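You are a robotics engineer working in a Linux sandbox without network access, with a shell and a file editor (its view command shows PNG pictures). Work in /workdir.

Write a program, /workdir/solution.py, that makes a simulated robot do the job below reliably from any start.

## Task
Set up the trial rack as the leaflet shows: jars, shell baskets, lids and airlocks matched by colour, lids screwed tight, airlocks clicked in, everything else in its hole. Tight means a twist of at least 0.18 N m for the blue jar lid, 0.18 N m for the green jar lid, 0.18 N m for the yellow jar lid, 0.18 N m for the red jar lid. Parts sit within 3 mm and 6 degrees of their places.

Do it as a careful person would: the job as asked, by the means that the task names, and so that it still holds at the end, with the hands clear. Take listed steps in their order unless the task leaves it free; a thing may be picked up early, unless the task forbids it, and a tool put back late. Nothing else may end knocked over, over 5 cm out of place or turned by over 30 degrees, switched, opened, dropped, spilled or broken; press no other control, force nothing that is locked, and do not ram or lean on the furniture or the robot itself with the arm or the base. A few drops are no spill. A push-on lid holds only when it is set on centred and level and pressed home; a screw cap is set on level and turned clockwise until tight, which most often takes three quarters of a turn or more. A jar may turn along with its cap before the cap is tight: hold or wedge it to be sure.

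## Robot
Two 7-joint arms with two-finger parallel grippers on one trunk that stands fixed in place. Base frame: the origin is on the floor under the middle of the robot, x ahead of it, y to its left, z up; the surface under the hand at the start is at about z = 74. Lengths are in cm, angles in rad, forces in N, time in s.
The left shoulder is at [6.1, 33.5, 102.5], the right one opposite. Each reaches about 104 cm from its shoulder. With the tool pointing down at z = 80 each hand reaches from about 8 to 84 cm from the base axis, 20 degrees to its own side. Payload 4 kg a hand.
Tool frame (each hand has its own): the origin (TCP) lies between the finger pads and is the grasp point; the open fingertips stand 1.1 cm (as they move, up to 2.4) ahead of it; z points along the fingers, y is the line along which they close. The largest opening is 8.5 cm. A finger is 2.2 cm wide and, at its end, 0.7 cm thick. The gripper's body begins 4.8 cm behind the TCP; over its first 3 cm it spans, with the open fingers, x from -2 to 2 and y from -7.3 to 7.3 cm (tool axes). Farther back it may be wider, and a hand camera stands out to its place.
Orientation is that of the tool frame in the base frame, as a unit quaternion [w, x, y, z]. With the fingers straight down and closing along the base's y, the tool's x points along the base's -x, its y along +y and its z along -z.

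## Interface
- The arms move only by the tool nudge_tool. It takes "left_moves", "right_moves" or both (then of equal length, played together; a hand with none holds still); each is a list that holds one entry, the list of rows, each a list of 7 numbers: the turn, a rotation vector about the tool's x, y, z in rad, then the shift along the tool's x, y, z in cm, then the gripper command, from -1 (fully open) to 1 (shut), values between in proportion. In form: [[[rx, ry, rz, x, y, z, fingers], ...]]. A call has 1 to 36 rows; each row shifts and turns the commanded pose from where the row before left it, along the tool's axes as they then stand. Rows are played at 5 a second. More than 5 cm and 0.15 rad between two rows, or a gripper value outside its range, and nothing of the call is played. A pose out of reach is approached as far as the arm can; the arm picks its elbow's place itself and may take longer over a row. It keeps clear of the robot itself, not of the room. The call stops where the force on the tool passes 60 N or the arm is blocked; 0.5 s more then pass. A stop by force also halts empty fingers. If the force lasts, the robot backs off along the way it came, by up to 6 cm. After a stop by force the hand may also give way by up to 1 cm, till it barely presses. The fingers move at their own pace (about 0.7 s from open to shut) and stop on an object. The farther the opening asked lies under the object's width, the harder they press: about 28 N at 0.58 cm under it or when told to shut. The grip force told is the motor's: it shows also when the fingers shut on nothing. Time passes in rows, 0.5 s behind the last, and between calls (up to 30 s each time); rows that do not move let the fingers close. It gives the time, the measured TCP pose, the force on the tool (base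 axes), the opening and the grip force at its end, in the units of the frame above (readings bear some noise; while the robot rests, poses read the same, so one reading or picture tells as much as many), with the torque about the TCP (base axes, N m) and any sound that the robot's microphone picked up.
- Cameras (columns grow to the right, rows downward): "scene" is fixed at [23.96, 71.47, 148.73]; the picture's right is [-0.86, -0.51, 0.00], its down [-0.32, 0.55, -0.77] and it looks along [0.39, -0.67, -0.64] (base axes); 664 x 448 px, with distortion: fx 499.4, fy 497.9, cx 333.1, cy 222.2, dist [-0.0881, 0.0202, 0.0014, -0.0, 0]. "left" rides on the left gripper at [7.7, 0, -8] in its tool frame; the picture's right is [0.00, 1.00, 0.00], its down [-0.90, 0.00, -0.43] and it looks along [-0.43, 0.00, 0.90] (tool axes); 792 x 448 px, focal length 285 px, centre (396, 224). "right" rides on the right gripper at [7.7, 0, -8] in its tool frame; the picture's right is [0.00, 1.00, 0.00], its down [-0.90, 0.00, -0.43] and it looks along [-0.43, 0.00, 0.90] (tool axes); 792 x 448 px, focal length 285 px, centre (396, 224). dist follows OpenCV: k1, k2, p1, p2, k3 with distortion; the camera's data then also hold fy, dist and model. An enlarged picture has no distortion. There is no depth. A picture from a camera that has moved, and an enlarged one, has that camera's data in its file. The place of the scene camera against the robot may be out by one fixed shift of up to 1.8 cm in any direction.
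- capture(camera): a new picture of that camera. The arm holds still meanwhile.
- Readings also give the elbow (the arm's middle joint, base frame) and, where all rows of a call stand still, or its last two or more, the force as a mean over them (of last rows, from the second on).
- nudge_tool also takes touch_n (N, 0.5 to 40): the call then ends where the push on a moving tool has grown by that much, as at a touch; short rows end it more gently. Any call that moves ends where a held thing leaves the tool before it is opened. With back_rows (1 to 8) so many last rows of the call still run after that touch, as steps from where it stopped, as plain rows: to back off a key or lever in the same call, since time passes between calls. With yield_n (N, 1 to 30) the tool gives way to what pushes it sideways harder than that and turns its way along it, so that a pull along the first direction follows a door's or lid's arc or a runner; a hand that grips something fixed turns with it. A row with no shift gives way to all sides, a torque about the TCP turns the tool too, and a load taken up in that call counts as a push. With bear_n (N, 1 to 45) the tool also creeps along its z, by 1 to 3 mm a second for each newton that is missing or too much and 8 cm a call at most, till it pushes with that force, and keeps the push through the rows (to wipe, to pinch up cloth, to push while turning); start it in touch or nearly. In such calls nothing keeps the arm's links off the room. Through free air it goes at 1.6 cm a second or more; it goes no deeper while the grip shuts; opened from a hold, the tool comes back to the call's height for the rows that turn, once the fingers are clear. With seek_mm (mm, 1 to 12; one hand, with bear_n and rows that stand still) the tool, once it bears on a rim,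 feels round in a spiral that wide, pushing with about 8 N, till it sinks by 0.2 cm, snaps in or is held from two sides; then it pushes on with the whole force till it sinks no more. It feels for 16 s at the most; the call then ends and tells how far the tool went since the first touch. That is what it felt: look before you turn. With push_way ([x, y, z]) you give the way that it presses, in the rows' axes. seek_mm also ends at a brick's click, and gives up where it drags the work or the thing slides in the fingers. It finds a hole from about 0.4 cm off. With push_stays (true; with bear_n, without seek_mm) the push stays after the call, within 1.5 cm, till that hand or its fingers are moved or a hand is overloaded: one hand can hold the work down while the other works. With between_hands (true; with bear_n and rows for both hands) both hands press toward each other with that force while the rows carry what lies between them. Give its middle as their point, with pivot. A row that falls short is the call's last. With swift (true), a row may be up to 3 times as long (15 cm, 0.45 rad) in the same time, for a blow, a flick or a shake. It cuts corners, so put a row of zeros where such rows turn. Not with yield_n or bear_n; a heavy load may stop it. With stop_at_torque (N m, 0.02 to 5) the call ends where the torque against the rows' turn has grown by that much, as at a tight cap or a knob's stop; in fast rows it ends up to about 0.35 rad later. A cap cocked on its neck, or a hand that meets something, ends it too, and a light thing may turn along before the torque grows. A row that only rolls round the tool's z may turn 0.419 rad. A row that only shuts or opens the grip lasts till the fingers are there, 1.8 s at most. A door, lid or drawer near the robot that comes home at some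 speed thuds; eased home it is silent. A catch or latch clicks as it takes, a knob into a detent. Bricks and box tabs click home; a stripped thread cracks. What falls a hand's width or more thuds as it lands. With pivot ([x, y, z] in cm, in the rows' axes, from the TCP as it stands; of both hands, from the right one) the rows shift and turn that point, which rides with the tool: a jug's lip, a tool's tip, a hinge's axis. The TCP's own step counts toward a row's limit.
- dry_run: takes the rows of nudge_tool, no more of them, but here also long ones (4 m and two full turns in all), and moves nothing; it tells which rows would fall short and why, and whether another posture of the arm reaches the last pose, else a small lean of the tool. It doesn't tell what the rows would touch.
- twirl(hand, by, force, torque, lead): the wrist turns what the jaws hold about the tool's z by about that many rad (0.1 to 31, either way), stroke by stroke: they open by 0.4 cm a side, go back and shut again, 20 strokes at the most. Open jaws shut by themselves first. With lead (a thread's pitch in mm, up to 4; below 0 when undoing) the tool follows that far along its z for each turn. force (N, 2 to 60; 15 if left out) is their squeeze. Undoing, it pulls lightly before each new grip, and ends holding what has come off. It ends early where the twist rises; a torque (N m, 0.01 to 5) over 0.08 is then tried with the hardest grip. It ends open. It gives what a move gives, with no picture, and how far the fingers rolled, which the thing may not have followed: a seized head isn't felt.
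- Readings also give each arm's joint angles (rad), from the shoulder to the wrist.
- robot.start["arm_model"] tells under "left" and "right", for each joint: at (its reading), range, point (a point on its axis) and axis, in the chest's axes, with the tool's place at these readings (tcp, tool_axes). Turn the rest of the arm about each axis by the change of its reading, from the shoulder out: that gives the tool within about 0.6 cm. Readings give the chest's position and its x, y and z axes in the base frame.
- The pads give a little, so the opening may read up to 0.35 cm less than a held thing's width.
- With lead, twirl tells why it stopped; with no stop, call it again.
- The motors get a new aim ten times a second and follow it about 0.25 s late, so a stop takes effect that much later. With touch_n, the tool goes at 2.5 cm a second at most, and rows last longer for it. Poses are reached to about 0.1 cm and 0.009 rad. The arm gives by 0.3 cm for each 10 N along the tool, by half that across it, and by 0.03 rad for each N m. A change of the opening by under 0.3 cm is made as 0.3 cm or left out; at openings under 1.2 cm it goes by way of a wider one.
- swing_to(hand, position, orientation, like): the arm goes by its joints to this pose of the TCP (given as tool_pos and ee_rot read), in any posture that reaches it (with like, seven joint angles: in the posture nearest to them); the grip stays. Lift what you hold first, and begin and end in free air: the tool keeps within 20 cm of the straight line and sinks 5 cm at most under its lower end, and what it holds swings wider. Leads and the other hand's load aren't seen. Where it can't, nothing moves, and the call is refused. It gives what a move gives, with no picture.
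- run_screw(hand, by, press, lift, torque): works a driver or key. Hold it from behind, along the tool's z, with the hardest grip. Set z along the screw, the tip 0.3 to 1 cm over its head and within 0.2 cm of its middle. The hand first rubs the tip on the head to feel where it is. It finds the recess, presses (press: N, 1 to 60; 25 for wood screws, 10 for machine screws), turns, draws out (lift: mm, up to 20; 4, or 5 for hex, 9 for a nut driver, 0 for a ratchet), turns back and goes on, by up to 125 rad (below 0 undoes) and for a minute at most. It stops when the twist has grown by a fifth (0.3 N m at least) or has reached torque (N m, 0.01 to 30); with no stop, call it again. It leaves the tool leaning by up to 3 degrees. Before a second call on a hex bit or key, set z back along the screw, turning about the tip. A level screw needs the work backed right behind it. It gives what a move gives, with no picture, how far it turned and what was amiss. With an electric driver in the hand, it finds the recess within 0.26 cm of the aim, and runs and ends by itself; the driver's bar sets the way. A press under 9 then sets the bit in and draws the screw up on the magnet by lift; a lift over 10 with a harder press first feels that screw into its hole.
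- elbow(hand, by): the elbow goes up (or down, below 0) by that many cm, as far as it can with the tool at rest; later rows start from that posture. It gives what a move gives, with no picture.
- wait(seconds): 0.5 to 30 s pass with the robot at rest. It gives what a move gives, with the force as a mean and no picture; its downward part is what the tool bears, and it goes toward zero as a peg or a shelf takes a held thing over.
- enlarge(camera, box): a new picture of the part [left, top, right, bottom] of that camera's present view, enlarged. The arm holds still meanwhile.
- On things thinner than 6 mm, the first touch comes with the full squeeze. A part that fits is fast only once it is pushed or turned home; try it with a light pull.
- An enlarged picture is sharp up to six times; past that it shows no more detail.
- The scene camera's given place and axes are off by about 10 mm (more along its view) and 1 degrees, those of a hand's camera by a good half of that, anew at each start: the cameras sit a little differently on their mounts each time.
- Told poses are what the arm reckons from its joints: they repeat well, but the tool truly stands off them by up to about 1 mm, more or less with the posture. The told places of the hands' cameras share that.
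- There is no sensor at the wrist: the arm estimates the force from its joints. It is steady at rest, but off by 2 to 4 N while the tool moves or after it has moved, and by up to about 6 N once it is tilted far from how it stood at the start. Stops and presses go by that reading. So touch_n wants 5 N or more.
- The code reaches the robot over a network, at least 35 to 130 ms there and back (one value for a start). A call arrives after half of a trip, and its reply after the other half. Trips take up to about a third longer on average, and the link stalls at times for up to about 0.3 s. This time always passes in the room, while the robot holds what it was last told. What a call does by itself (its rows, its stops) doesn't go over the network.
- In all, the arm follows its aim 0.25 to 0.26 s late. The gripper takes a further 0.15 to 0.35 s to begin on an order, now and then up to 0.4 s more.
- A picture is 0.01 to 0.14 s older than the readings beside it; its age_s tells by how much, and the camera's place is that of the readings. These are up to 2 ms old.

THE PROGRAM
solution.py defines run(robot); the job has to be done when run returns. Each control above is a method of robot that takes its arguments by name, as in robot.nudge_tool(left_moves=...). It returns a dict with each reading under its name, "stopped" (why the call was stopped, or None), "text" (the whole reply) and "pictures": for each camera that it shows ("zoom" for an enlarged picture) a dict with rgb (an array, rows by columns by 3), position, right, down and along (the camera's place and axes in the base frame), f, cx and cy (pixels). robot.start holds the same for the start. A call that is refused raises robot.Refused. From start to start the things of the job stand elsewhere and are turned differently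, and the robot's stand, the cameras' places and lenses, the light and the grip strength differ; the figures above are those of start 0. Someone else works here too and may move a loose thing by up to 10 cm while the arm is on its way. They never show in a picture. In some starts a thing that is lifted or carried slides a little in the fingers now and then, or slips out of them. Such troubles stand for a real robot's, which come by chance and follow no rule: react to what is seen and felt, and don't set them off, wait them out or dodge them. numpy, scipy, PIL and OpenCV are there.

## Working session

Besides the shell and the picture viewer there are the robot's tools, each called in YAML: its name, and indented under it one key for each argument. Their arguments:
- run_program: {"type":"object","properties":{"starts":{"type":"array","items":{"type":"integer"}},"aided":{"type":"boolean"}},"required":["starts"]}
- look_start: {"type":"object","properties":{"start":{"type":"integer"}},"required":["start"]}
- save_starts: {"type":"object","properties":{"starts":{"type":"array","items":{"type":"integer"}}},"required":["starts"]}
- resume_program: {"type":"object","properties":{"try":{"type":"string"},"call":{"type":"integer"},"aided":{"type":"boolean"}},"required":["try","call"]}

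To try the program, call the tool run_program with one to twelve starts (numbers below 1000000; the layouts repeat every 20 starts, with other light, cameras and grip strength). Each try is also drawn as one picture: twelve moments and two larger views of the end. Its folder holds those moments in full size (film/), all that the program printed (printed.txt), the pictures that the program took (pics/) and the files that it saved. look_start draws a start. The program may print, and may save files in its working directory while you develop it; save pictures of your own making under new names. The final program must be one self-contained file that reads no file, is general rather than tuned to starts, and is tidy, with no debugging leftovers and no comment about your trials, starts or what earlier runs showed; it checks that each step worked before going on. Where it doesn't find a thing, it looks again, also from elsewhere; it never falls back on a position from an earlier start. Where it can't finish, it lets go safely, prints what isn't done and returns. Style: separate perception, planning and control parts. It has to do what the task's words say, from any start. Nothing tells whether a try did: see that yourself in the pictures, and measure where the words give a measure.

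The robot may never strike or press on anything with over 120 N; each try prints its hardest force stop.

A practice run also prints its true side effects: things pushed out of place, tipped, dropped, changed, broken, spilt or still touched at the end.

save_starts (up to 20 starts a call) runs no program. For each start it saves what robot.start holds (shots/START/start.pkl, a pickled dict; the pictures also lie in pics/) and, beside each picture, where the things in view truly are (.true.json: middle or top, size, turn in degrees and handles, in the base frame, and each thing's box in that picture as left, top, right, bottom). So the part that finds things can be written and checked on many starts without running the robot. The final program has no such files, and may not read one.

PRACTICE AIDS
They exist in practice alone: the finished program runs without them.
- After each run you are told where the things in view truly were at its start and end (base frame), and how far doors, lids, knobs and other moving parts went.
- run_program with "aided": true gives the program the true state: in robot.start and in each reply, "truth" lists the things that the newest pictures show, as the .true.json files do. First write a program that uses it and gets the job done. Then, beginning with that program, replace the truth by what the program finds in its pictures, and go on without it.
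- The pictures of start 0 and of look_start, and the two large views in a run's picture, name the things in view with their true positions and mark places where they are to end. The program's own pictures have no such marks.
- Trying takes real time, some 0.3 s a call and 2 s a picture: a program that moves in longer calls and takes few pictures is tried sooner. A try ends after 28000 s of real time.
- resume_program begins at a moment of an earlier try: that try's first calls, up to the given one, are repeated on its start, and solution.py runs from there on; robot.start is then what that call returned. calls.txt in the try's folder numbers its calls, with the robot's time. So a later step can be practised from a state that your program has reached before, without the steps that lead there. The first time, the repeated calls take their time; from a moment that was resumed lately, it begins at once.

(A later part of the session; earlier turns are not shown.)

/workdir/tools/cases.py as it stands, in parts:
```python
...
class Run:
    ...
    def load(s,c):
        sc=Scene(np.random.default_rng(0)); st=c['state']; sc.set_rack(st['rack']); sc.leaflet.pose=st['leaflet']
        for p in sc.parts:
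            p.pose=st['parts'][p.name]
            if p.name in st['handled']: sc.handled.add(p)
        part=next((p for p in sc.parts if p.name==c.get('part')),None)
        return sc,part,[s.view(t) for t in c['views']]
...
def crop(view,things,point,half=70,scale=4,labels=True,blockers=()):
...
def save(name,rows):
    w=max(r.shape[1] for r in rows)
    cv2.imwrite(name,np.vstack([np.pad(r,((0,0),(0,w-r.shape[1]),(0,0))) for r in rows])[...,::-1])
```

run_program:
  starts: [100,101,102,103,104,105,106,107,108,109,110,111]

```text
start 100: the program ran to its end; ended at 1502 s after 613 calls; force stops 0; side effects: none; picture: runs/024_start100/film.png
truly, at the start (base frame, cm): blue trial jar middle [64.9, -31.4, 78.9], turned -2.0 degrees; blue shell basket middle [52.8, 35.5, 78.5], turned -124.0 degrees; green trial jar middle [68.5, 18.7, 78.9], turned 135.0 degrees; green shell basket middle [52.7, -36.4, 78.5], turned 172.0 degrees; yellow trial jar middle [63.0, 26.0, 78.9], turned -90.0 degrees; yellow shell basket middle [54.5, -28.0, 78.5], turned -90.0 degrees; red trial jar middle [71.3, -41.6, 78.5], turned -31.0 degrees; red shell basket middle [55.0, 26.0, 78.5], turned -90.0 degrees; small vinegar bottle middle [37.4, -31.7, 79.6], turned 88.0 degrees; small pink funnel middle [44.2, -11.6, 77.8], turned -45.0 degrees; dosing cup middle [37.4, 2.9, 77.2], turned 126.0 degrees; batch marker middle [44.0, -1.0, 77.9], turned -90.0 degrees; blue jar lid middle [41.9, 26.0, 76.8], turned 57.0 degrees; blue airlock middle [70.1, -49.9, 77.1], turned 175.0 degrees; green jar lid middle [45.7, -24.9, 76.8], turned -173.0 degrees; green airlock middle [62.8, 38.8, 78.0], turned -149.0 degrees
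truly, at the end (base frame, cm): blue trial jar middle [62.2, 7.8, 79.7], turned -1.0 degrees; green trial jar middle [62.0, -0.8, 79.7], turned 87.0 degrees; green shell basket middle [62.1, -0.8, 81.5], turned 164.0 degrees; yellow trial jar middle [61.9, -9.3, 79.7], turned -91.0 degrees; yellow shell basket middle [61.8, -9.2, 81.5], turned -9.0 degrees; red trial jar middle [61.7, -17.7, 79.7], turned -92.0 degrees; red shell basket middle [61.7, -17.6, 81.5], turned -85.0 degrees; small vinegar bottle middle [54.7, 8.2, 80.4], turned 91.0 degrees; small pink funnel middle [54.6, -0.3, 78.8], turned -46.0 degrees; dosing cup middle [54.5, -8.9, 78.0], turned 131.0 degrees; batch marker middle [54.3, -17.4, 78.7], turned -90.0 degrees; blue jar lid middle [62.2, 7.8, 84.4], turned -117.0 degrees; blue airlock middle [62.2, 7.8, 88.4], turned 175.0 degrees; green jar lid middle [62.0, -0.8, 84.4], turned 12.0 degrees; green airlock middle [62.0, -0.8, 88.4], turned -156.0 degrees; yellow jar lid middle [61.9, -9.3, 84.4], turned 20.0 degrees
Looking again: the right hand did not get through (stopped in row 6 (right hand): the held thing left the tool; the commanded pose is now the measured one).
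The trial rack is set up.

start 101: the program ran to its end; ended at 1309 s after 474 calls; force stops 0; side effects: none; picture: runs/024_start101/film.png
truly, at the start (base frame, cm): blue trial jar middle [65.3, -22.6, 78.9], turned 83.0 degrees; blue shell basket middle [57.1, 43.5, 78.5], turned 39.0 degrees; green trial jar middle [65.9, 22.5, 78.9], turned -152.0 degrees; green shell basket middle [55.0, -31.0, 78.5], turned -90.0 degrees; yellow trial jar middle [73.2, 32.0, 78.2], turned 89.0 degrees; yellow shell basket middle [54.5, -23.0, 78.5], turned -90.0 degrees; red trial jar middle [63.0, -31.0, 78.9], turned -90.0 degrees; red shell basket middle [55.9, 35.9, 78.5], turned -119.0 degrees; small vinegar bottle middle [51.6, -41.6, 79.6], turned -28.0 degrees; small pink funnel middle [38.6, 1.5, 77.8], turned -159.0 degrees; dosing cup middle [37.8, 10.5, 77.2], turned -122.0 degrees; batch marker middle [44.0, 4.0, 77.9], turned -90.0 degrees; blue jar lid middle [43.7, 29.2, 76.8], turned 156.0 degrees; blue airlock middle [63.0, -39.0, 78.0], turned -90.0 degrees; green jar lid middle [41.8, -15.0, 76.8], turned -5.0 degrees; green airlock middle [63.0, 39.0, 78.0], turned -90.0 degrees
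truly, at the end (base frame, cm): blue trial jar middle [62.1, 12.8, 79.7], turned 90.0 degrees; green trial jar middle [62.0, 4.3, 79.7], turned -179.0 degrees; green shell basket middle [62.0, 4.3, 81.5], turned -90.0 degrees; yellow trial jar middle [62.0, -4.3, 79.7], turned 90.0 degrees; yellow shell basket middle [62.0, -4.3, 81.5], turned -84.0 degrees; red trial jar middle [62.0, -12.8, 79.7], turned -91.0 degrees; red shell basket middle [62.0, -12.8, 81.5], turned -126.0 degrees; small vinegar bottle middle [54.7, 13.0, 80.4], turned -32.0 degrees; small pink funnel middle [54.6, 4.5, 78.8], turned -157.0 degrees; dosing cup middle [54.6, -3.9, 78.0], turned -119.0 degrees; batch marker middle [54.5, -12.4, 78.7], turned -90.0 degrees; blue jar lid middle [62.1, 12.8, 84.4], turned -17.0 degrees; blue airlock middle [62.1, 12.8, 88.4], turned -98.0 degrees; green jar lid middle [62.0, 4.3, 84.4], turned 172.0 degrees; green airlock middle [62.0, 4.3, 88.4], turned -84.0 degrees; yellow jar lid middle [62.0, -4.3, 84.4], turned 93.0 degrees
The trial rack is set up.

start 102: the program ran to its end; ended at 1386 s after 509 calls; force stops 0; side effects: none; picture: runs/024_start102/film.png
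truly, at the start (base frame, cm): blue trial jar middle [63.0, -28.0, 78.9], turned -90.0 degrees; blue shell basket middle [53.1, 42.8, 76.0], turned 13.0 degrees; green trial jar middle [63.0, 18.0, 78.9], turned -90.0 degrees; green shell basket middle [57.9, -41.5, 78.5], turned 88.0 degrees; yellow trial jar middle [64.8, 28.5, 78.9], turned 135.0 degrees; yellow shell basket middle [54.5, -28.0, 78.5], turned -90.0 degrees; red trial jar middle [68.3, -37.6, 78.9], turned -149.0 degrees; red shell basket middle [54.7, 28.3, 78.5], turned -120.0 degrees; small vinegar bottle middle [37.2, -40.5, 79.6], turned 28.0 degrees; small pink funnel middle [38.0, -10.9, 77.8], turned 68.0 degrees; dosing cup middle [45.9, 7.1, 77.2], turned -86.0 degrees; batch marker middle [44.0, -1.0, 77.9], turned -90.0 degrees; blue jar lid middle [35.6, 26.9, 76.5], turned -56.0 degrees; blue airlock middle [67.3, -47.0, 78.0], turned -161.0 degrees; green jar lid middle [43.6, -23.2, 76.8], turned -157.0 degrees; green airlock middle [60.7, 38.1, 78.0], turned -11.0 degrees
truly, at the end (base frame, cm): blue trial jar middle [62.1, 7.8, 79.7], turned -90.0 degrees; green trial jar middle [62.0, -0.8, 79.7], turned -91.0 degrees; green shell basket middle [62.1, -0.8, 81.5], turned 87.0 degrees; yellow trial jar middle [62.0, -9.3, 79.7], turned 90.0 degrees; yellow shell basket middle [62.0, -9.2, 81.5], turned -90.0 degrees; red trial jar middle [61.9, -17.7, 79.7], turned 179.0 degrees; red shell basket middle [61.8, -17.7, 81.5], turned -121.0 degrees; small vinegar bottle middle [54.7, 8.1, 80.4], turned 25.0 degrees; small pink funnel middle [54.6, -0.4, 78.8], turned 68.0 degrees; dosing cup middle [54.6, -9.0, 78.0], turned -78.0 degrees; batch marker middle [54.5, -17.4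, 78.7], turned -90.0 degrees; blue jar lid middle [62.1, 7.8, 84.4], turned 147.0 degrees; blue airlock middle [62.1, 7.8, 88.4], turned -166.0 degrees; green jar lid middle [62.0, -0.8, 84.4], turned 19.0 degrees; green airlock middle [62.0, -0.8, 88.4], turned -13.0 degrees; yellow jar lid middle [62.0, -9.3, 84.4], turned -89.0 degrees
Looking again: the yellow jar is not where it was.
The trial rack is set up.

start 103: the program ran to its end; ended at 1485 s after 562 calls; force stops 0; side effects: none; picture: runs/024_start103/film.png
truly, at the start (base frame, cm): blue trial jar middle [63.0, -23.0, 78.9], turned -90.0 degrees; blue shell basket middle [53.3, 43.1, 78.5], turned 43.0 degrees; green trial jar middle [63.0, 23.0, 78.9], turned -90.0 degrees; green shell basket middle [55.0, -31.0, 78.5], turned -90.0 degrees; yellow trial jar middle [66.5, 30.4, 78.9], turned 55.0 degrees; yellow shell basket middle [53.4, -22.0, 78.5], turned 138.0 degrees; red trial jar middle [67.4, -32.8, 78.9], turned -156.0 degrees; red shell basket middle [55.0, 31.0, 78.5], turned -90.0 degrees; small vinegar bottle middle [40.1, -8.9, 79.6], turned -8.0 degrees; small pink funnel middle [37.2, 9.1, 77.8], turned -9.0 degrees; dosing cup middle [48.3, -1.2, 77.2], turned 81.0 degrees; batch marker middle [44.0, 4.0, 77.9], turned -90.0 degrees; blue jar lid middle [45.4, 26.8, 76.8], turned -178.0 degrees; blue airlock middle [76.3, -42.9, 75.4], turned -87.0 degrees; green jar lid middle [38.0, -27.9, 76.8], turned 106.0 degrees; green airlock middle [70.1, 39.3, 77.1], turned 85.0 degrees
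truly, at the end (base frame, cm): blue trial jar middle [62.1, 12.8, 79.7], turned -90.0 degrees; green trial jar middle [62.0, 4.2, 79.7], turned -90.0 degrees; green shell basket middle [62.0, 4.1, 81.5], turned -87.0 degrees; yellow trial jar middle [62.0, -4.3, 79.7], turned 88.0 degrees; yellow shell basket middle [62.0, -4.3, 81.5], turned 144.0 degrees; red trial jar middle [62.0, -12.8, 79.7], turned 179.0 degrees; red shell basket middle [61.9, -12.7, 81.5], turned -94.0 degrees; small vinegar bottle middle [54.6, 13.0, 80.4], turned -2.0 degrees; small pink funnel middle [54.5, 4.5, 78.8], turned -9.0 degrees; dosing cup middle [54.6, -3.9, 78.0], turned 88.0 degrees; batch marker middle [54.5, -12.5, 78.7], turned -90.0 degrees; blue jar lid middle [62.1, 12.8, 84.4], turned 5.0 degrees; blue airlock middle [62.1, 12.8, 88.4], turned -36.0 degrees; green jar lid middle [62.0, 4.2, 84.4], turned -77.0 degrees; green airlock middle [62.0, 4.2, 88.4], turned 88.0 degrees; yellow jar lid middle [62.0, -4.3, 84.4], turned 87.0 degrees
Looking again: the green jar is not where it was.
The trial rack is set up.

start 104: the program ran to its end; ended at 1448 s after 566 calls; force stops 0; side effects: none; picture: runs/024_start104/film.png
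truly, at the start (base frame, cm): blue trial jar middle [62.8, -18.0, 78.9], turned 18.0 degrees; blue shell basket middle [51.0, 46.2, 78.5], turned 67.0 degrees; green trial jar middle [58.0, 28.0, 78.9], turned -90.0 degrees; green shell basket middle [50.0, -26.0, 78.5], turned -90.0 degrees; yellow trial jar middle [58.0, 36.0, 78.9], turned -90.0 degrees; yellow shell basket middle [49.5, -18.0, 78.5], turned -90.0 degrees; red trial jar middle [61.0, -26.8, 78.9], turned -152.0 degrees; red shell basket middle [43.2, 39.8, 78.5], turned 134.0 degrees; small vinegar bottle middle [32.2, -21.7, 79.6], turned 165.0 degrees; small pink funnel middle [32.6, 6.3, 77.8], turned -75.0 degrees; dosing cup middle [40.3, 14.7, 77.2], turned 104.0 degrees; batch marker middle [39.0, 9.0, 77.9], turned -90.0 degrees; blue jar lid middle [33.3, 37.6, 76.8], turned 81.0 degrees; blue airlock middle [63.3, -33.9, 78.0], turned -100.0 degrees; green jar lid middle [41.4, -13.5, 76.8], turned 82.0 degrees; green airlock middle [59.4, 46.5, 78.0], turned -173.0 degrees
truly, at the end (base frame, cm): blue trial jar middle [57.0, 17.8, 79.7], turned 2.0 degrees; green trial jar middle [57.0, 9.2, 79.7], turned -90.0 degrees; green shell basket middle [57.1, 9.2, 81.5], turned -83.0 degrees; yellow trial jar middle [57.0, 0.8, 79.7], turned -89.0 degrees; yellow shell basket middle [57.1, 0.7, 81.5], turned -92.0 degrees; red trial jar middle [57.0, -7.7, 79.7], turned -178.0 degrees; red shell basket middle [57.0, -7.8, 81.5], turned 129.0 degrees; small vinegar bottle middle [49.6, 18.1, 80.4], turned 11.0 degrees; small pink funnel middle [49.5, 9.5, 78.8], turned -70.0 degrees; dosing cup middle [49.6, 1.0, 78.0], turned 105.0 degrees; batch marker middle [49.5, -7.5, 78.7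], turned -90.0 degrees; blue jar lid middle [57.0, 17.8, 84.4], turned -101.0 degrees; blue airlock middle [57.0, 17.8, 88.4], turned -100.0 degrees; green jar lid middle [57.0, 9.2, 84.4], turned -100.0 degrees; green airlock middle [57.0, 9.2, 88.4], turned -175.0 degrees; yellow jar lid middle [57.0, 0.8, 84.4], turned 149.0 degrees
Looking again: the right hand did not get through (stopped in row 12 (right hand): the held thing left the tool; the commanded pose is now the measured one).
Looking again: the right hand did not get through (stopped in row 11 (right hand): the held thing left the tool; the commanded pose is now the measured one).
The trial rack is set up.

start 105: the program ran to its end; ended at 1278 s after 472 calls; force stops 0; side effects: none; picture: runs/024_start105/film.png
truly, at the start (base frame, cm): blue trial jar middle [60.3, -28.2, 78.9], turned 159.0 degrees; blue shell basket middle [43.3, 34.4, 78.5], turned 55.0 degrees; green trial jar middle [58.0, 18.0, 78.9], turned -90.0 degrees; green shell basket middle [49.3, -34.3, 78.5], turned 161.0 degrees; yellow trial jar middle [59.4, 25.0, 78.9], turned -93.0 degrees; yellow shell basket middle [49.5, -28.0, 78.5], turned -90.0 degrees; red trial jar middle [58.0, -36.0, 78.9], turned -90.0 degrees; red shell basket middle [50.0, 26.0, 78.5], turned -90.0 degrees; small vinegar bottle middle [37.0, -46.1, 79.6], turned 14.0 degrees; small pink funnel middle [35.6, -8.0, 77.8], turned 154.0 degrees; dosing cup middle [33.9, 7.9, 77.2], turned 89.0 degrees; batch marker middle [39.0, -1.0, 77.9], turned -90.0 degrees; blue jar lid middle [38.3, 25.7, 76.8], turned -179.0 degrees; blue airlock middle [57.2, -47.3, 78.0], turned 143.0 degrees; green jar lid middle [38.5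, -18.4, 76.8], turned -4.0 degrees; green airlock middle [61.6, 31.1, 78.0], turned 34.0 degrees
truly, at the end (base frame, cm): blue trial jar middle [57.0, 7.7, 79.7], turned -178.0 degrees; blue shell basket middle [57.0, 7.7, 81.5], turned 49.0 degrees; green trial jar middle [57.1, -0.7, 79.7], turned -89.0 degrees; green shell basket middle [57.1, -0.7, 81.5], turned 158.0 degrees; yellow trial jar middle [57.1, -9.3, 79.7], turned -91.0 degrees; yellow shell basket middle [57.0, -9.3, 81.5], turned -90.0 degrees; red trial jar middle [57.0, -17.7, 79.7], turned -89.0 degrees; red shell basket middle [57.0, -17.6, 81.5], turned -94.0 degrees; small vinegar bottle middle [49.6, 8.0, 80.4], turned 11.0 degrees; small pink funnel middle [49.6, -0.4, 78.8], turned 158.0 degrees; dosing cup middle [49.7, -9.0, 78.0], turned 91.0 degrees; batch marker middle [49.6, -17.4, 78.7], turned -90.0 degrees; blue jar lid middle [57.0, 7.7, 84.4], turned 0.0 degrees; blue airlock middle [57.0, 7.7, 88.4], turned 144.0 degrees; green jar lid middle [57.1, -0.7, 84.4], turned 177.0 degrees; green airlock middle [57.1, -0.7, 88.4], turned 27.0 degrees
The trial rack is set up.

start 106: the program ran to its end; ended at 1287 s after 490 calls; force stops 0; side effects: none; picture: runs/024_start106/film.png
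truly, at the start (base frame, cm): blue trial jar middle [63.0, -28.0, 78.9], turned -90.0 degrees; blue shell basket middle [56.9, 44.5, 76.0], turned -4.0 degrees; green trial jar middle [63.0, 18.0, 78.9], turned -90.0 degrees; green shell basket middle [52.3, -37.3, 78.5], turned 16.0 degrees; yellow trial jar middle [64.3, 27.1, 78.9], turned 32.0 degrees; yellow shell basket middle [54.5, -28.0, 78.5], turned -90.0 degrees; red trial jar middle [63.0, -36.0, 78.9], turned -90.0 degrees; red shell basket middle [53.0, 27.3, 78.5], turned 127.0 degrees; small vinegar bottle middle [37.2, -23.1, 79.6], turned 78.0 degrees; small pink funnel middle [44.0, -9.0, 77.8], turned -90.0 degrees; dosing cup middle [40.0, -1.9, 77.2], turned -77.0 degrees; batch marker middle [44.0, -1.0, 77.9], turned -90.0 degrees; blue jar lid middle [41.8, 27.7, 76.8], turned -87.0 degrees; blue airlock middle [60.2, -41.7, 78.0], turned -3.0 degrees; green jar lid middle [46.3, -23.5, 76.8], turned 157.0 degrees; green airlock middle [66.8, 38.5, 78.0], turned 119.0 degrees
truly, at the end (base frame, cm): blue trial jar middle [62.0, 7.8, 79.7], turned -90.0 degrees; green trial jar middle [62.1, -0.7, 79.7], turned -90.0 degrees; green shell basket middle [62.1, -0.7, 81.5], turned 21.0 degrees; yellow trial jar middle [62.0, -9.3, 79.7], turned 0.0 degrees; yellow shell basket middle [62.0, -9.2, 81.5], turned -89.0 degrees; red trial jar middle [62.0, -17.7, 79.7], turned -91.0 degrees; red shell basket middle [62.0, -17.7, 81.5], turned 122.0 degrees; small vinegar bottle middle [54.6, 8.0, 80.4], turned 68.0 degrees; small pink funnel middle [54.6, -0.5, 78.8], turned -83.0 degrees; dosing cup middle [54.6, -9.0, 78.0], turned -75.0 degrees; batch marker middle [54.6, -17.4, 78.7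], turned -90.0 degrees; blue jar lid middle [62.0, 7.8, 84.4], turned 88.0 degrees; blue airlock middle [62.0, 7.8, 88.4], turned 0.0 degrees; green jar lid middle [62.1, -0.7, 84.4], turned -27.0 degrees; green airlock middle [62.1, -0.7, 88.4], turned 116.0 degrees; yellow jar lid middle [62.0, -9.3, 84.4], turned -13.0 degrees
The trial rack is set up.

start 107: the program ran to its end; ended at 1489 s after 575 calls; force stops 0; side effects: none; picture: runs/024_start107/film.png
truly, at the start (base frame, cm): blue trial jar middle [74.1, -32.5, 78.9], turned -19.0 degrees; blue shell basket middle [62.7, 31.9, 78.5], turned 60.0 degrees; green trial jar middle [73.0, 13.0, 78.9], turned -90.0 degrees; green shell basket middle [64.2, -44.0, 78.5], turned 92.0 degrees; yellow trial jar middle [75.2, 22.6, 78.9], turned -52.0 degrees; yellow shell basket middle [64.5, -33.0, 78.5], turned -90.0 degrees; red trial jar middle [71.7, -42.3, 78.9], turned -28.0 degrees; red shell basket middle [65.0, 21.0, 78.5], turned -90.0 degrees; small vinegar bottle middle [56.7, -49.6, 79.6], turned 16.0 degrees; small pink funnel middle [48.6, -1.4, 77.8], turned 154.0 degrees; dosing cup middle [47.4, 6.9, 77.2], turned 176.0 degrees; batch marker middle [54.0, -6.0, 77.9], turned -90.0 degrees; blue jar lid middle [50.4, 23.8, 76.8], turned 124.0 degrees; blue airlock middle [73.0, -49.0, 78.0], turned -90.0 degrees; green jar lid middle [51.6, -29.6, 76.8], turned -80.0 degrees; green airlock middle [80.1, 33.1, 77.1], turned -107.0 degrees
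truly, at the end (base frame, cm): blue trial jar middle [72.0, 2.8, 79.7], turned -2.0 degrees; green trial jar middle [72.0, -5.8, 79.7], turned -90.0 degrees; green shell basket middle [72.1, -5.8, 81.5], turned 85.0 degrees; yellow trial jar middle [72.1, -14.3, 79.7], turned -91.0 degrees; yellow shell basket middle [72.2, -14.2, 81.5], turned -99.0 degrees; red trial jar middle [72.1, -22.7, 79.7], turned -1.0 degrees; red shell basket middle [72.0, -22.7, 81.5], turned -91.0 degrees; small vinegar bottle middle [64.7, 3.0, 80.4], turned 19.0 degrees; small pink funnel middle [64.6, -5.5, 78.8], turned 161.0 degrees; dosing cup middle [64.6, -13.9, 78.0], turned 170.0 degrees; batch marker middle [64.6, -22.5, 78.7], turned -89.0 degrees; blue jar lid middle [72.0, 2.8, 84.4], turned -59.0 degrees; blue airlock middle [72.0, 2.8, 88.4], turned -98.0 degrees; green jar lid middle [72.0, -5.8, 84.4], turned 93.0 degrees; green airlock middle [72.0, -5.8, 88.4], turned -114.0 degrees; yellow jar lid middle [72.1, -14.3, 84.4], turned 148.0 degrees
The trial rack is set up.

start 108: the program ran to its end; ended at 1484 s after 537 calls; force stops 0; side effects: none; picture: runs/024_start108/film.png
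truly, at the start (base frame, cm): blue trial jar middle [58.0, -13.0, 78.9], turned -90.0 degrees; blue shell basket middle [46.4, 51.9, 78.5], turned -105.0 degrees; green trial jar middle [55.7, 33.5, 78.9], turned -159.0 degrees; green shell basket middle [43.2, -20.8, 78.5], turned -22.0 degrees; yellow trial jar middle [58.0, 41.0, 78.9], turned -90.0 degrees; yellow shell basket middle [46.1, -11.9, 78.5], turned -119.0 degrees; red trial jar middle [58.0, -21.0, 78.9], turned -90.0 degrees; red shell basket middle [48.2, 44.2, 78.5], turned 139.0 degrees; small vinegar bottle middle [33.9, -0.8, 79.6], turned -118.0 degrees; small pink funnel middle [34.1, 15.4, 77.8], turned 20.0 degrees; dosing cup middle [30.2, 23.6, 76.3], turned 46.0 degrees; batch marker middle [39.0, 14.0, 77.9], turned -90.0 degrees; blue jar lid middle [36.6, 41.5, 76.8], turned -166.0 degrees; blue airlock middle [58.3, -31.6, 78.0], turned -20.0 degrees; green jar lid middle [32.5, -10.2, 76.8], turned 143.0 degrees; green airlock middle [68.4, 44.7, 75.4], turned -88.0 degrees
truly, at the end (base frame, cm): blue trial jar middle [57.1, 22.8, 79.7], turned -89.0 degrees; blue shell basket middle [57.1, 22.8, 81.5], turned -109.0 degrees; green trial jar middle [57.1, 14.2, 79.7], turned -180.0 degrees; green shell basket middle [57.1, 14.2, 81.5], turned -19.0 degrees; yellow trial jar middle [57.1, 5.7, 79.7], turned -91.0 degrees; yellow shell basket middle [57.1, 5.7, 81.5], turned -124.0 degrees; red trial jar middle [57.1, -2.8, 79.7], turned -90.0 degrees; red shell basket middle [57.0, -2.8, 81.5], turned 140.0 degrees; small vinegar bottle middle [49.6, 23.0, 80.4], turned -119.0 degrees; small pink funnel middle [49.6, 14.5, 78.8], turned 22.0 degrees; dosing cup middle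 [49.6, 5.9, 78.0], turned 47.0 degrees; batch marker middle [49.6, -2.6, 78.7], turned -90.0 degrees; blue jar lid middle [57.1, 22.8, 84.4], turned 22.0 degrees; blue airlock middle [57.1, 22.8, 88.4], turned -22.0 degrees; green jar lid middle [57.1, 14.2, 84.4], turned -39.0 degrees; green airlock middle [57.1, 14.2, 88.4], turned 42.0 degrees
Looking again: the fingers did not get hold of the blue lid.
The trial rack is set up.

start 109: the program ran to its end; ended at 1271 s after 470 calls; force stops 0; side effects: none; picture: runs/024_start109/film.png
truly, at the start (base frame, cm): blue trial jar middle [56.8, -23.9, 78.9], turned -75.0 degrees; blue shell basket middle [41.5, 40.3, 78.5], turned -84.0 degrees; green trial jar middle [50.5, 22.3, 78.9], turned -64.0 degrees; green shell basket middle [45.0, -31.0, 78.5], turned -90.0 degrees; yellow trial jar middle [53.0, 31.0, 78.9], turned -90.0 degrees; yellow shell basket middle [45.6, -22.6, 78.5], turned -44.0 degrees; red trial jar middle [58.8, -32.8, 78.9], turned -81.0 degrees; red shell basket middle [41.2, 34.1, 78.5], turned 176.0 degrees; small vinegar bottle middle [39.3, -40.0, 79.6], turned 78.0 degrees; small pink funnel middle [31.8, -7.6, 77.8], turned -122.0 degrees; dosing cup middle [38.1, 16.5, 77.2], turned -109.0 degrees; batch marker middle [34.0, 4.0, 77.9], turned -90.0 degrees; blue jar lid middle [32.1, 33.8, 76.8], turned -43.0 degrees; blue airlock middle [56.3, -43.4, 78.0], turned 100.0 degrees; green jar lid middle [32.2, -23.2, 76.8], turned -136.0 degrees; green airlock middle [54.3, 37.6, 78.0], turned 56.0 degrees
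truly, at the end (base frame, cm): blue trial jar middle [52.0, 12.8, 79.7], turned -91.0 degrees; green trial jar middle [52.0, 4.3, 79.7], turned -90.0 degrees; green shell basket middle [52.1, 4.4, 81.5], turned -95.0 degrees; yellow trial jar middle [51.9, -4.3, 79.7], turned -91.0 degrees; yellow shell basket middle [52.0, -4.3, 81.5], turned -48.0 degrees; red trial jar middle [51.9, -12.7, 79.7], turned -90.0 degrees; red shell basket middle [52.0, -12.7, 81.5], turned 171.0 degrees; small vinegar bottle middle [44.6, 13.0, 80.4], turned 77.0 degrees; small pink funnel middle [44.5, 4.6, 78.8], turned -126.0 degrees; dosing cup middle [44.5, -4.0, 78.0], turned -91.0 degrees; batch marker middle [44.5, -12.4, 78.7], turned -90.0 degrees; blue jar lid middle [52.0, 12.8, 84.4], turned 133.0 degrees; blue airlock middle [52.0, 12.8, 88.4], turned 95.0 degrees; green jar lid middle [52.0, 4.3, 84.4], turned 44.0 degrees; green airlock middle [52.0, 4.3, 88.4], turned 59.0 degrees; yellow jar lid middle [51.9, -4.3, 84.4], turned 71.0 degrees
The trial rack is set up.

start 110: the program ran to its end; ended at 1316 s after 491 calls; force stops 0; side effects: none; picture: runs/024_start110/film.png
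truly, at the start (base frame, cm): blue trial jar middle [63.0, -18.0, 78.9], turned -90.0 degrees; blue shell basket middle [51.2, 45.7, 78.5], turned -100.0 degrees; green trial jar middle [64.7, 27.6, 78.9], turned 101.0 degrees; green shell basket middle [55.0, -26.0, 78.5], turned -90.0 degrees; yellow trial jar middle [68.1, 39.6, 78.9], turned 46.0 degrees; yellow shell basket middle [54.5, -18.0, 78.5], turned -90.0 degrees; red trial jar middle [63.0, -26.0, 78.9], turned -90.0 degrees; red shell basket middle [55.0, 36.0, 78.5], turned -90.0 degrees; small vinegar bottle middle [46.6, -37.8, 79.6], turned 156.0 degrees; small pink funnel middle [35.6, 8.6, 76.9], turned 8.0 degrees; dosing cup middle [46.6, 21.6, 77.2], turned -154.0 degrees; batch marker middle [44.0, 9.0, 77.9], turned -90.0 degrees; blue jar lid middle [41.6, 43.1, 76.8], turned -86.0 degrees; blue airlock middle [67.1, -36.4, 78.0], turned 71.0 degrees; green jar lid middle [42.4, -14.2, 76.8], turned -107.0 degrees; green airlock middle [63.2, 47.3, 78.0], turned 167.0 degrees
truly, at the end (base frame, cm): blue trial jar middle [62.1, 17.8, 79.7], turned -91.0 degrees; green trial jar middle [62.0, 9.2, 79.7], turned 89.0 degrees; green shell basket middle [62.0, 9.2, 81.5], turned -93.0 degrees; yellow trial jar middle [62.0, 0.7, 79.7], turned 91.0 degrees; yellow shell basket middle [62.0, 0.7, 81.5], turned -87.0 degrees; red trial jar middle [62.0, -7.8, 79.7], turned -91.0 degrees; red shell basket middle [62.1, -7.7, 81.5], turned -90.0 degrees; small vinegar bottle middle [54.6, 18.0, 80.4], turned 156.0 degrees; small pink funnel middle [54.6, 9.4, 78.8], turned 10.0 degrees; dosing cup middle [54.5, 0.9, 78.0], turned -157.0 degrees; batch marker middle [54.6, -7.6, 78.7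], turned -90.0 degrees; blue jar lid middle [62.1, 17.8, 84.4], turned 90.0 degrees; blue airlock middle [62.1, 17.8, 88.4], turned 72.0 degrees; green jar lid middle [62.0, 9.2, 84.4], turned 70.0 degrees; green airlock middle [62.0, 9.2, 88.4], turned 162.0 degrees; yellow jar lid middle [62.0, 0.7, 84.4], turned -28.0 degrees
The trial rack is set up.

start 111: the program ran to its end; ended at 1338 s after 497 calls; force stops 0; side effects: none; picture: runs/024_start111/film.png
truly, at the start (base frame, cm): blue trial jar middle [70.9, -28.3, 78.9], turned -142.0 degrees; blue shell basket middle [57.2, 34.4, 78.5], turned -24.0 degrees; green trial jar middle [68.0, 18.0, 78.9], turned -90.0 degrees; green shell basket middle [61.6, -36.8, 78.5], turned 47.0 degrees; yellow trial jar middle [71.3, 27.2, 78.9], turned 168.0 degrees; yellow shell basket middle [54.5, -28.0, 78.5], turned -31.0 degrees; red trial jar middle [71.9, -36.3, 78.9], turned 76.0 degrees; red shell basket middle [60.0, 26.0, 78.5], turned -90.0 degrees; small vinegar bottle middle [52.1, -18.7, 79.6], turned 60.0 degrees; small pink funnel middle [44.1, -9.0, 77.8], turned -21.0 degrees; dosing cup middle [45.1, 0.5, 77.2], turned 114.0 degrees; batch marker middle [49.0, -1.0, 77.9], turned -90.0 degrees; blue jar lid middle [47.0, 32.1, 76.8], turned -46.0 degrees; blue airlock middle [65.8, -49.5, 77.1], turned 140.0 degrees; green jar lid middle [43.9, -31.6, 76.8], turned 0.0 degrees; green airlock middle [72.0, 38.1, 78.0], turned 18.0 degrees
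truly, at the end (base frame, cm): blue trial jar middle [67.0, 7.8, 79.7], turned -91.0 degrees; blue shell basket middle [67.0, 7.9, 81.5], turned -21.0 degrees; green trial jar middle [67.0, -0.7, 79.7], turned -90.0 degrees; green shell basket middle [67.1, -0.8, 81.5], turned 45.0 degrees; yellow trial jar middle [67.0, -9.3, 79.7], turned -179.0 degrees; yellow shell basket middle [66.9, -9.3, 81.5], turned -33.0 degrees; red trial jar middle [67.0, -17.7, 79.7], turned 90.0 degrees; red shell basket middle [67.0, -17.6, 81.5], turned -94.0 degrees; small vinegar bottle middle [59.5, 8.1, 80.4], turned 62.0 degrees; small pink funnel middle [59.6, -0.4, 78.8], turned -25.0 degrees; dosing cup middle [59.6, -8.9, 78.0], turned 107.0 degrees; batch marker middle [59.5, -17.4, 78.7], turned -90.0 degrees; blue jar lid middle [67.0, 7.8, 84.4], turned 137.0 degrees; blue airlock middle [67.0, 7.8, 88.4], turned 134.0 degrees; green jar lid middle [67.0, -0.7, 84.4], turned 177.0 degrees; green airlock middle [67.0, -0.7, 88.4], turned 14.0 degrees
Looking again: the blue basket is not where it was.
The trial rack is set up.
```

```bash
cd /workdir; ls runs/024_start100/pics | tail -26 | head -8; ls runs/024_start100/film; cat runs/024_start100/pics/$(ls runs/024_start100/pics | grep json | tail -1) | head -40
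```

```text
633_zoom.json
633_zoom.png
637_left.json
637_left.png
639_left.json
639_left.png
641_left.json
641_left.png
00_0s.png
01_46s.png
02_72s.png
03_152s.png
04_216s.png
05_298s.png
06_373s.png
07_533s.png
08_889s.png
09_1211s.png
10_1346s.png
11_1502s.png
{"position": [65.19, -24.46, 110.24], "right": [0.0862, -0.9963, -0.002], "down": [-0.9605, -0.0837, 0.2655], "along": [-0.2647, -0.0209, -0.9641], "f": 285.4, "cx": 396.0, "cy": 224.0, "age_s": 0.045}
```

```bash
cd /workdir; cat > tools/endview.py <<'EOF'
import sys,glob,json,numpy as np
from PIL import Image,ImageDraw
RACK={0:(59,-5),1:(59,0),2:(59,-5),3:(59,0),4:(54,5),5:(54,-5),6:(59,-5),7:(69,-10),8:(54,10),9:(49,0),10:(59,5),11:(64,-5)}
tiles=[]
dirs=sorted(glob.glob(f'/workdir/runs/{sys.argv[1]}_start*'),key=lambda d:int(d.split('start')[1]))
for d in dirs:
    js=[j for j in sorted(glob.glob(d+'/pics/*.json'),key=lambda s:int(s.split('/')[-1].split('_')[0])) if 'zoom' not in j and 'true' not in j]
    L=[j for j in js if 'left' in j][-6:]; R=[j for j in js if 'right' in j][-6:]
    c=(np.array(json.load(open(L[1]))['position'])+json.load(open(R[1]))['position'])/2
    target=np.array([c[0]-4+ (6.5),c[1],82.])
    j=R[3]; cam=json.load(open(j)); p=target-cam['position']
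    u,v=(np.array([p@cam['right'],p@cam['down']])/(p@cam['along'])*cam['f']+[cam['cx'],cam['cy']])
    im=Image.open(j[:-5]+'.png').convert('RGB').crop((int(u-115),int(v-85),int(u+115),int(v+85))).resize((460,340),Image.LANCZOS)
    ImageDraw.Draw(im).text((4,4),d.split('start')[1],fill=(255,255,255)); tiles.append(im)
W=3; out=Image.new('RGB',(460*W,340*((len(tiles)+W-1)//W)))
for k,t in enumerate(tiles): out.paste(t,(460*(k%W),340*(k//W)))
out.save('/tmp/end.png')
EOF
python3 tools/endview.py 024
```

```text
(no output)
```

View /tmp/end.png

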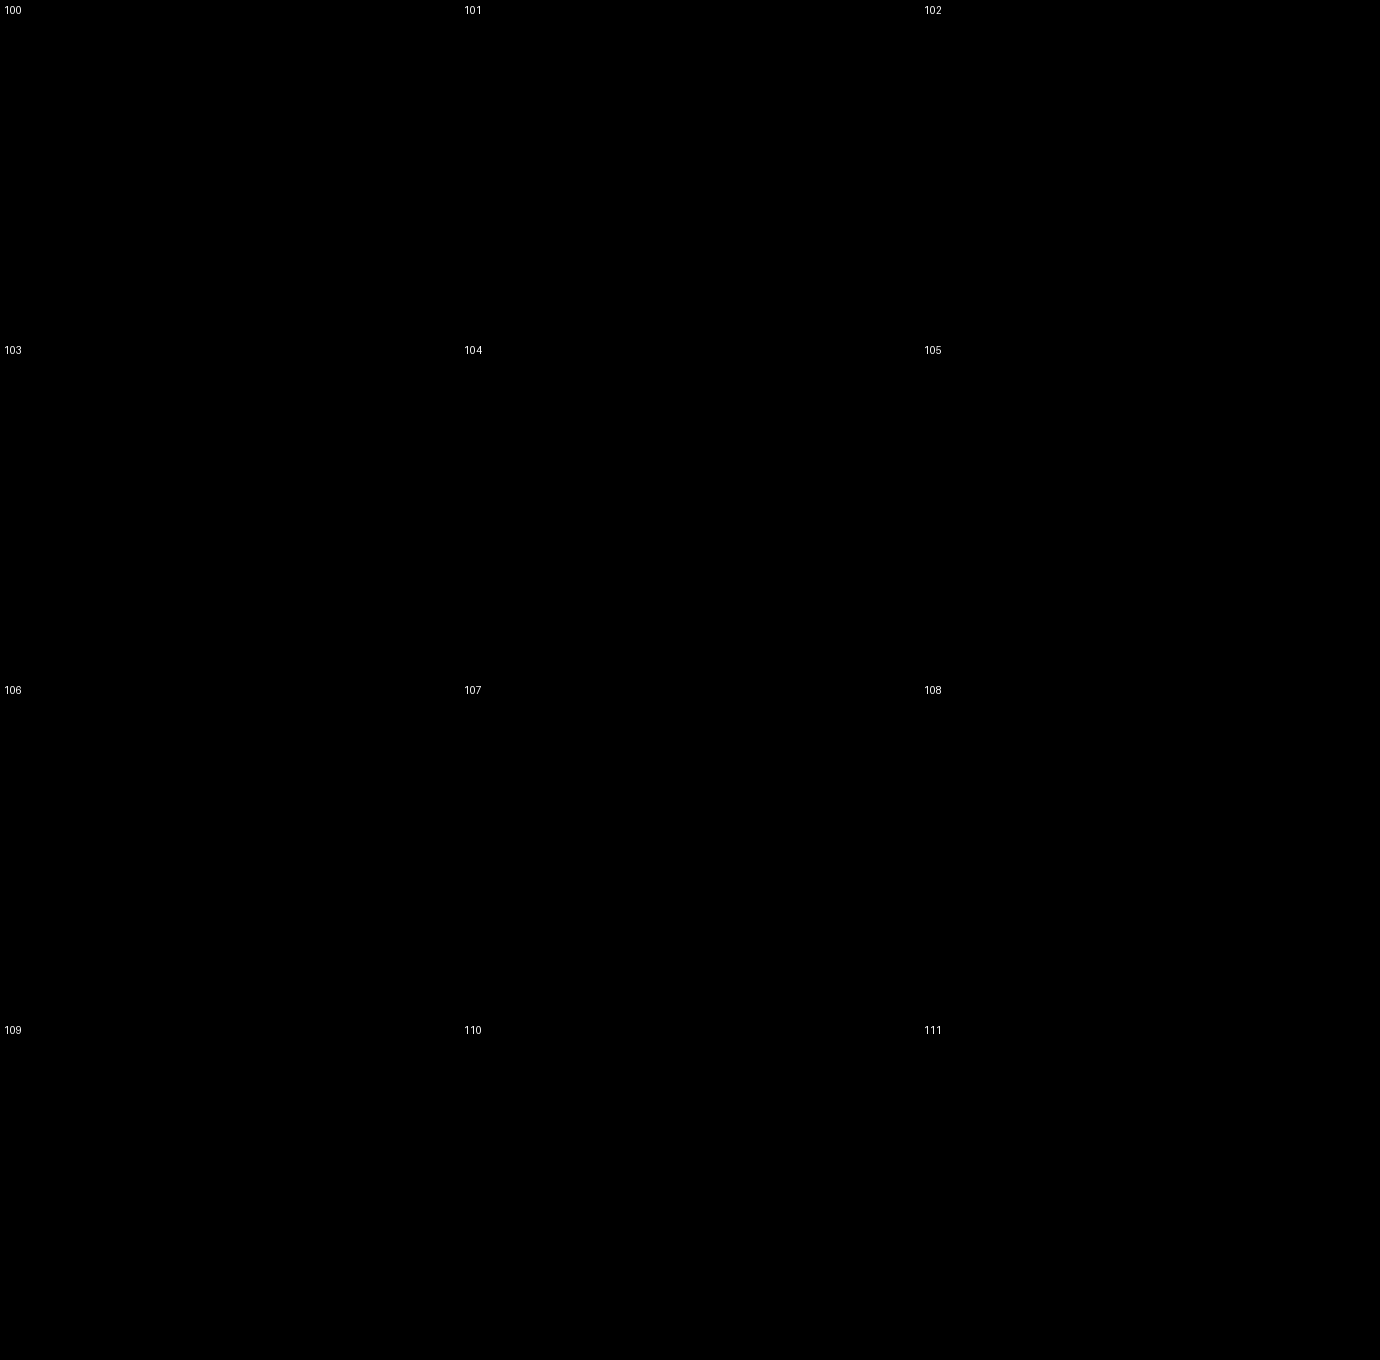

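```bash
cd /workdir; ls runs/024_start100/pics | wc -l; for j in $(ls runs/024_start100/pics | grep json | tail -13); do echo $j $(python3 -c "
import json;c=json.load(open('runs/024_start100/pics/$j'));print(c['position'],c['along'])"); done
```

```text
336
633_zoom.json [62.07, -41.5, 108.35] [-0.4981, 0.2892, -0.8175]
637_left.json [39.35, 12.35, 108.89] [0.4271, 0.0405, -0.9032]
639_left.json [48.72, 12.58, 106.84] [0.6373, 0.112, -0.7624]
641_left.json [48.46, 31.56, 108.28] [0.4597, 0.2136, -0.8619]
643_left.json [37.9, 27.78, 110.23] [0.1342, 0.2301, -0.9639]
645_left.json [55.66, 19.6, 111.5] [0.001, 0.0076, -1.0]
647_left.json [65.11, 14.57, 110.24] [-0.2634, 0.025, -0.9644]
652_right.json [39.22, -22.14, 108.97] [0.4317, -0.0412, -0.9011]
654_right.json [48.66, -22.32, 106.83] [0.6409, -0.1072, -0.7602]
656_right.json [48.35, -41.42, 108.37] [0.4613, -0.2148, -0.8609]
658_right.json [38.01, -37.46, 110.37] [0.132, -0.2286, -0.9646]
660_right.json [55.62, -29.38, 111.5] [-0.0041, -0.0091, -0.9999]
663_right.json [65.19, -24.46, 110.24] [-0.2647, -0.0209, -0.9641]
```

```bash
cd /workdir; python3 - <<'EOF'
s=open('tools/endview.py').read()
s=s.replace("target=np.array([c[0]-4+ (6.5),c[1],82.])","target=np.array([c[0]+11,c[1]-3,83.])").replace("j=R[3]","j=R[0]").replace("(int(u-115),int(v-85),int(u+115),int(v+85))).resize((460,340)","(int(u-190),int(v-100),int(u+150),int(v+110))).resize((460,284)").replace("340*","284*")
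open('tools/endview.py','w').write(s)
EOF
python3 tools/endview.py 024
```

```text
(no output)
```

View /tmp/end.png

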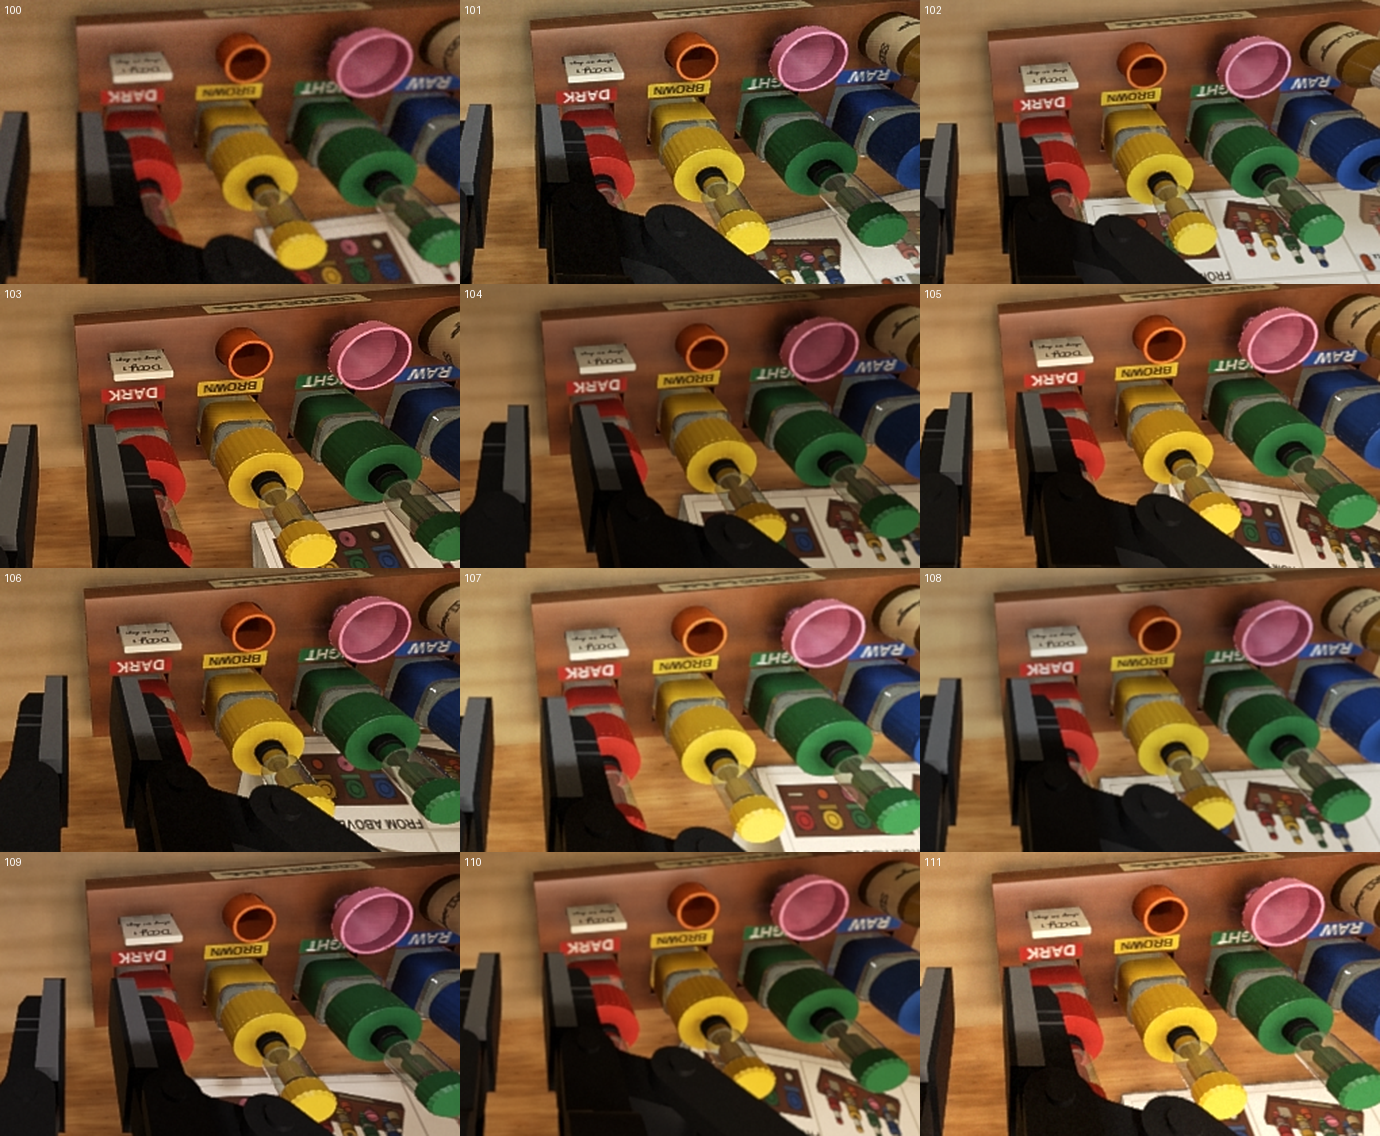

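```bash
cd /workdir; python3 - <<'EOF'
s=open('tools/endview.py').read()
s=s.replace("target=np.array([c[0]+11,c[1]-3,83.])","target=np.array([c[0]+12,c[1]-1,84.])").replace("j=R[0]","j=R[5]").replace("(int(u-190),int(v-100),int(u+150),int(v+110))).resize((460,284)","(int(u-210),int(v-110),int(u+130),int(v+100))).resize((460,284)")
open('tools/endview.py','w').write(s)
EOF
python3 tools/endview.py 024
```

```text
(no output)
```

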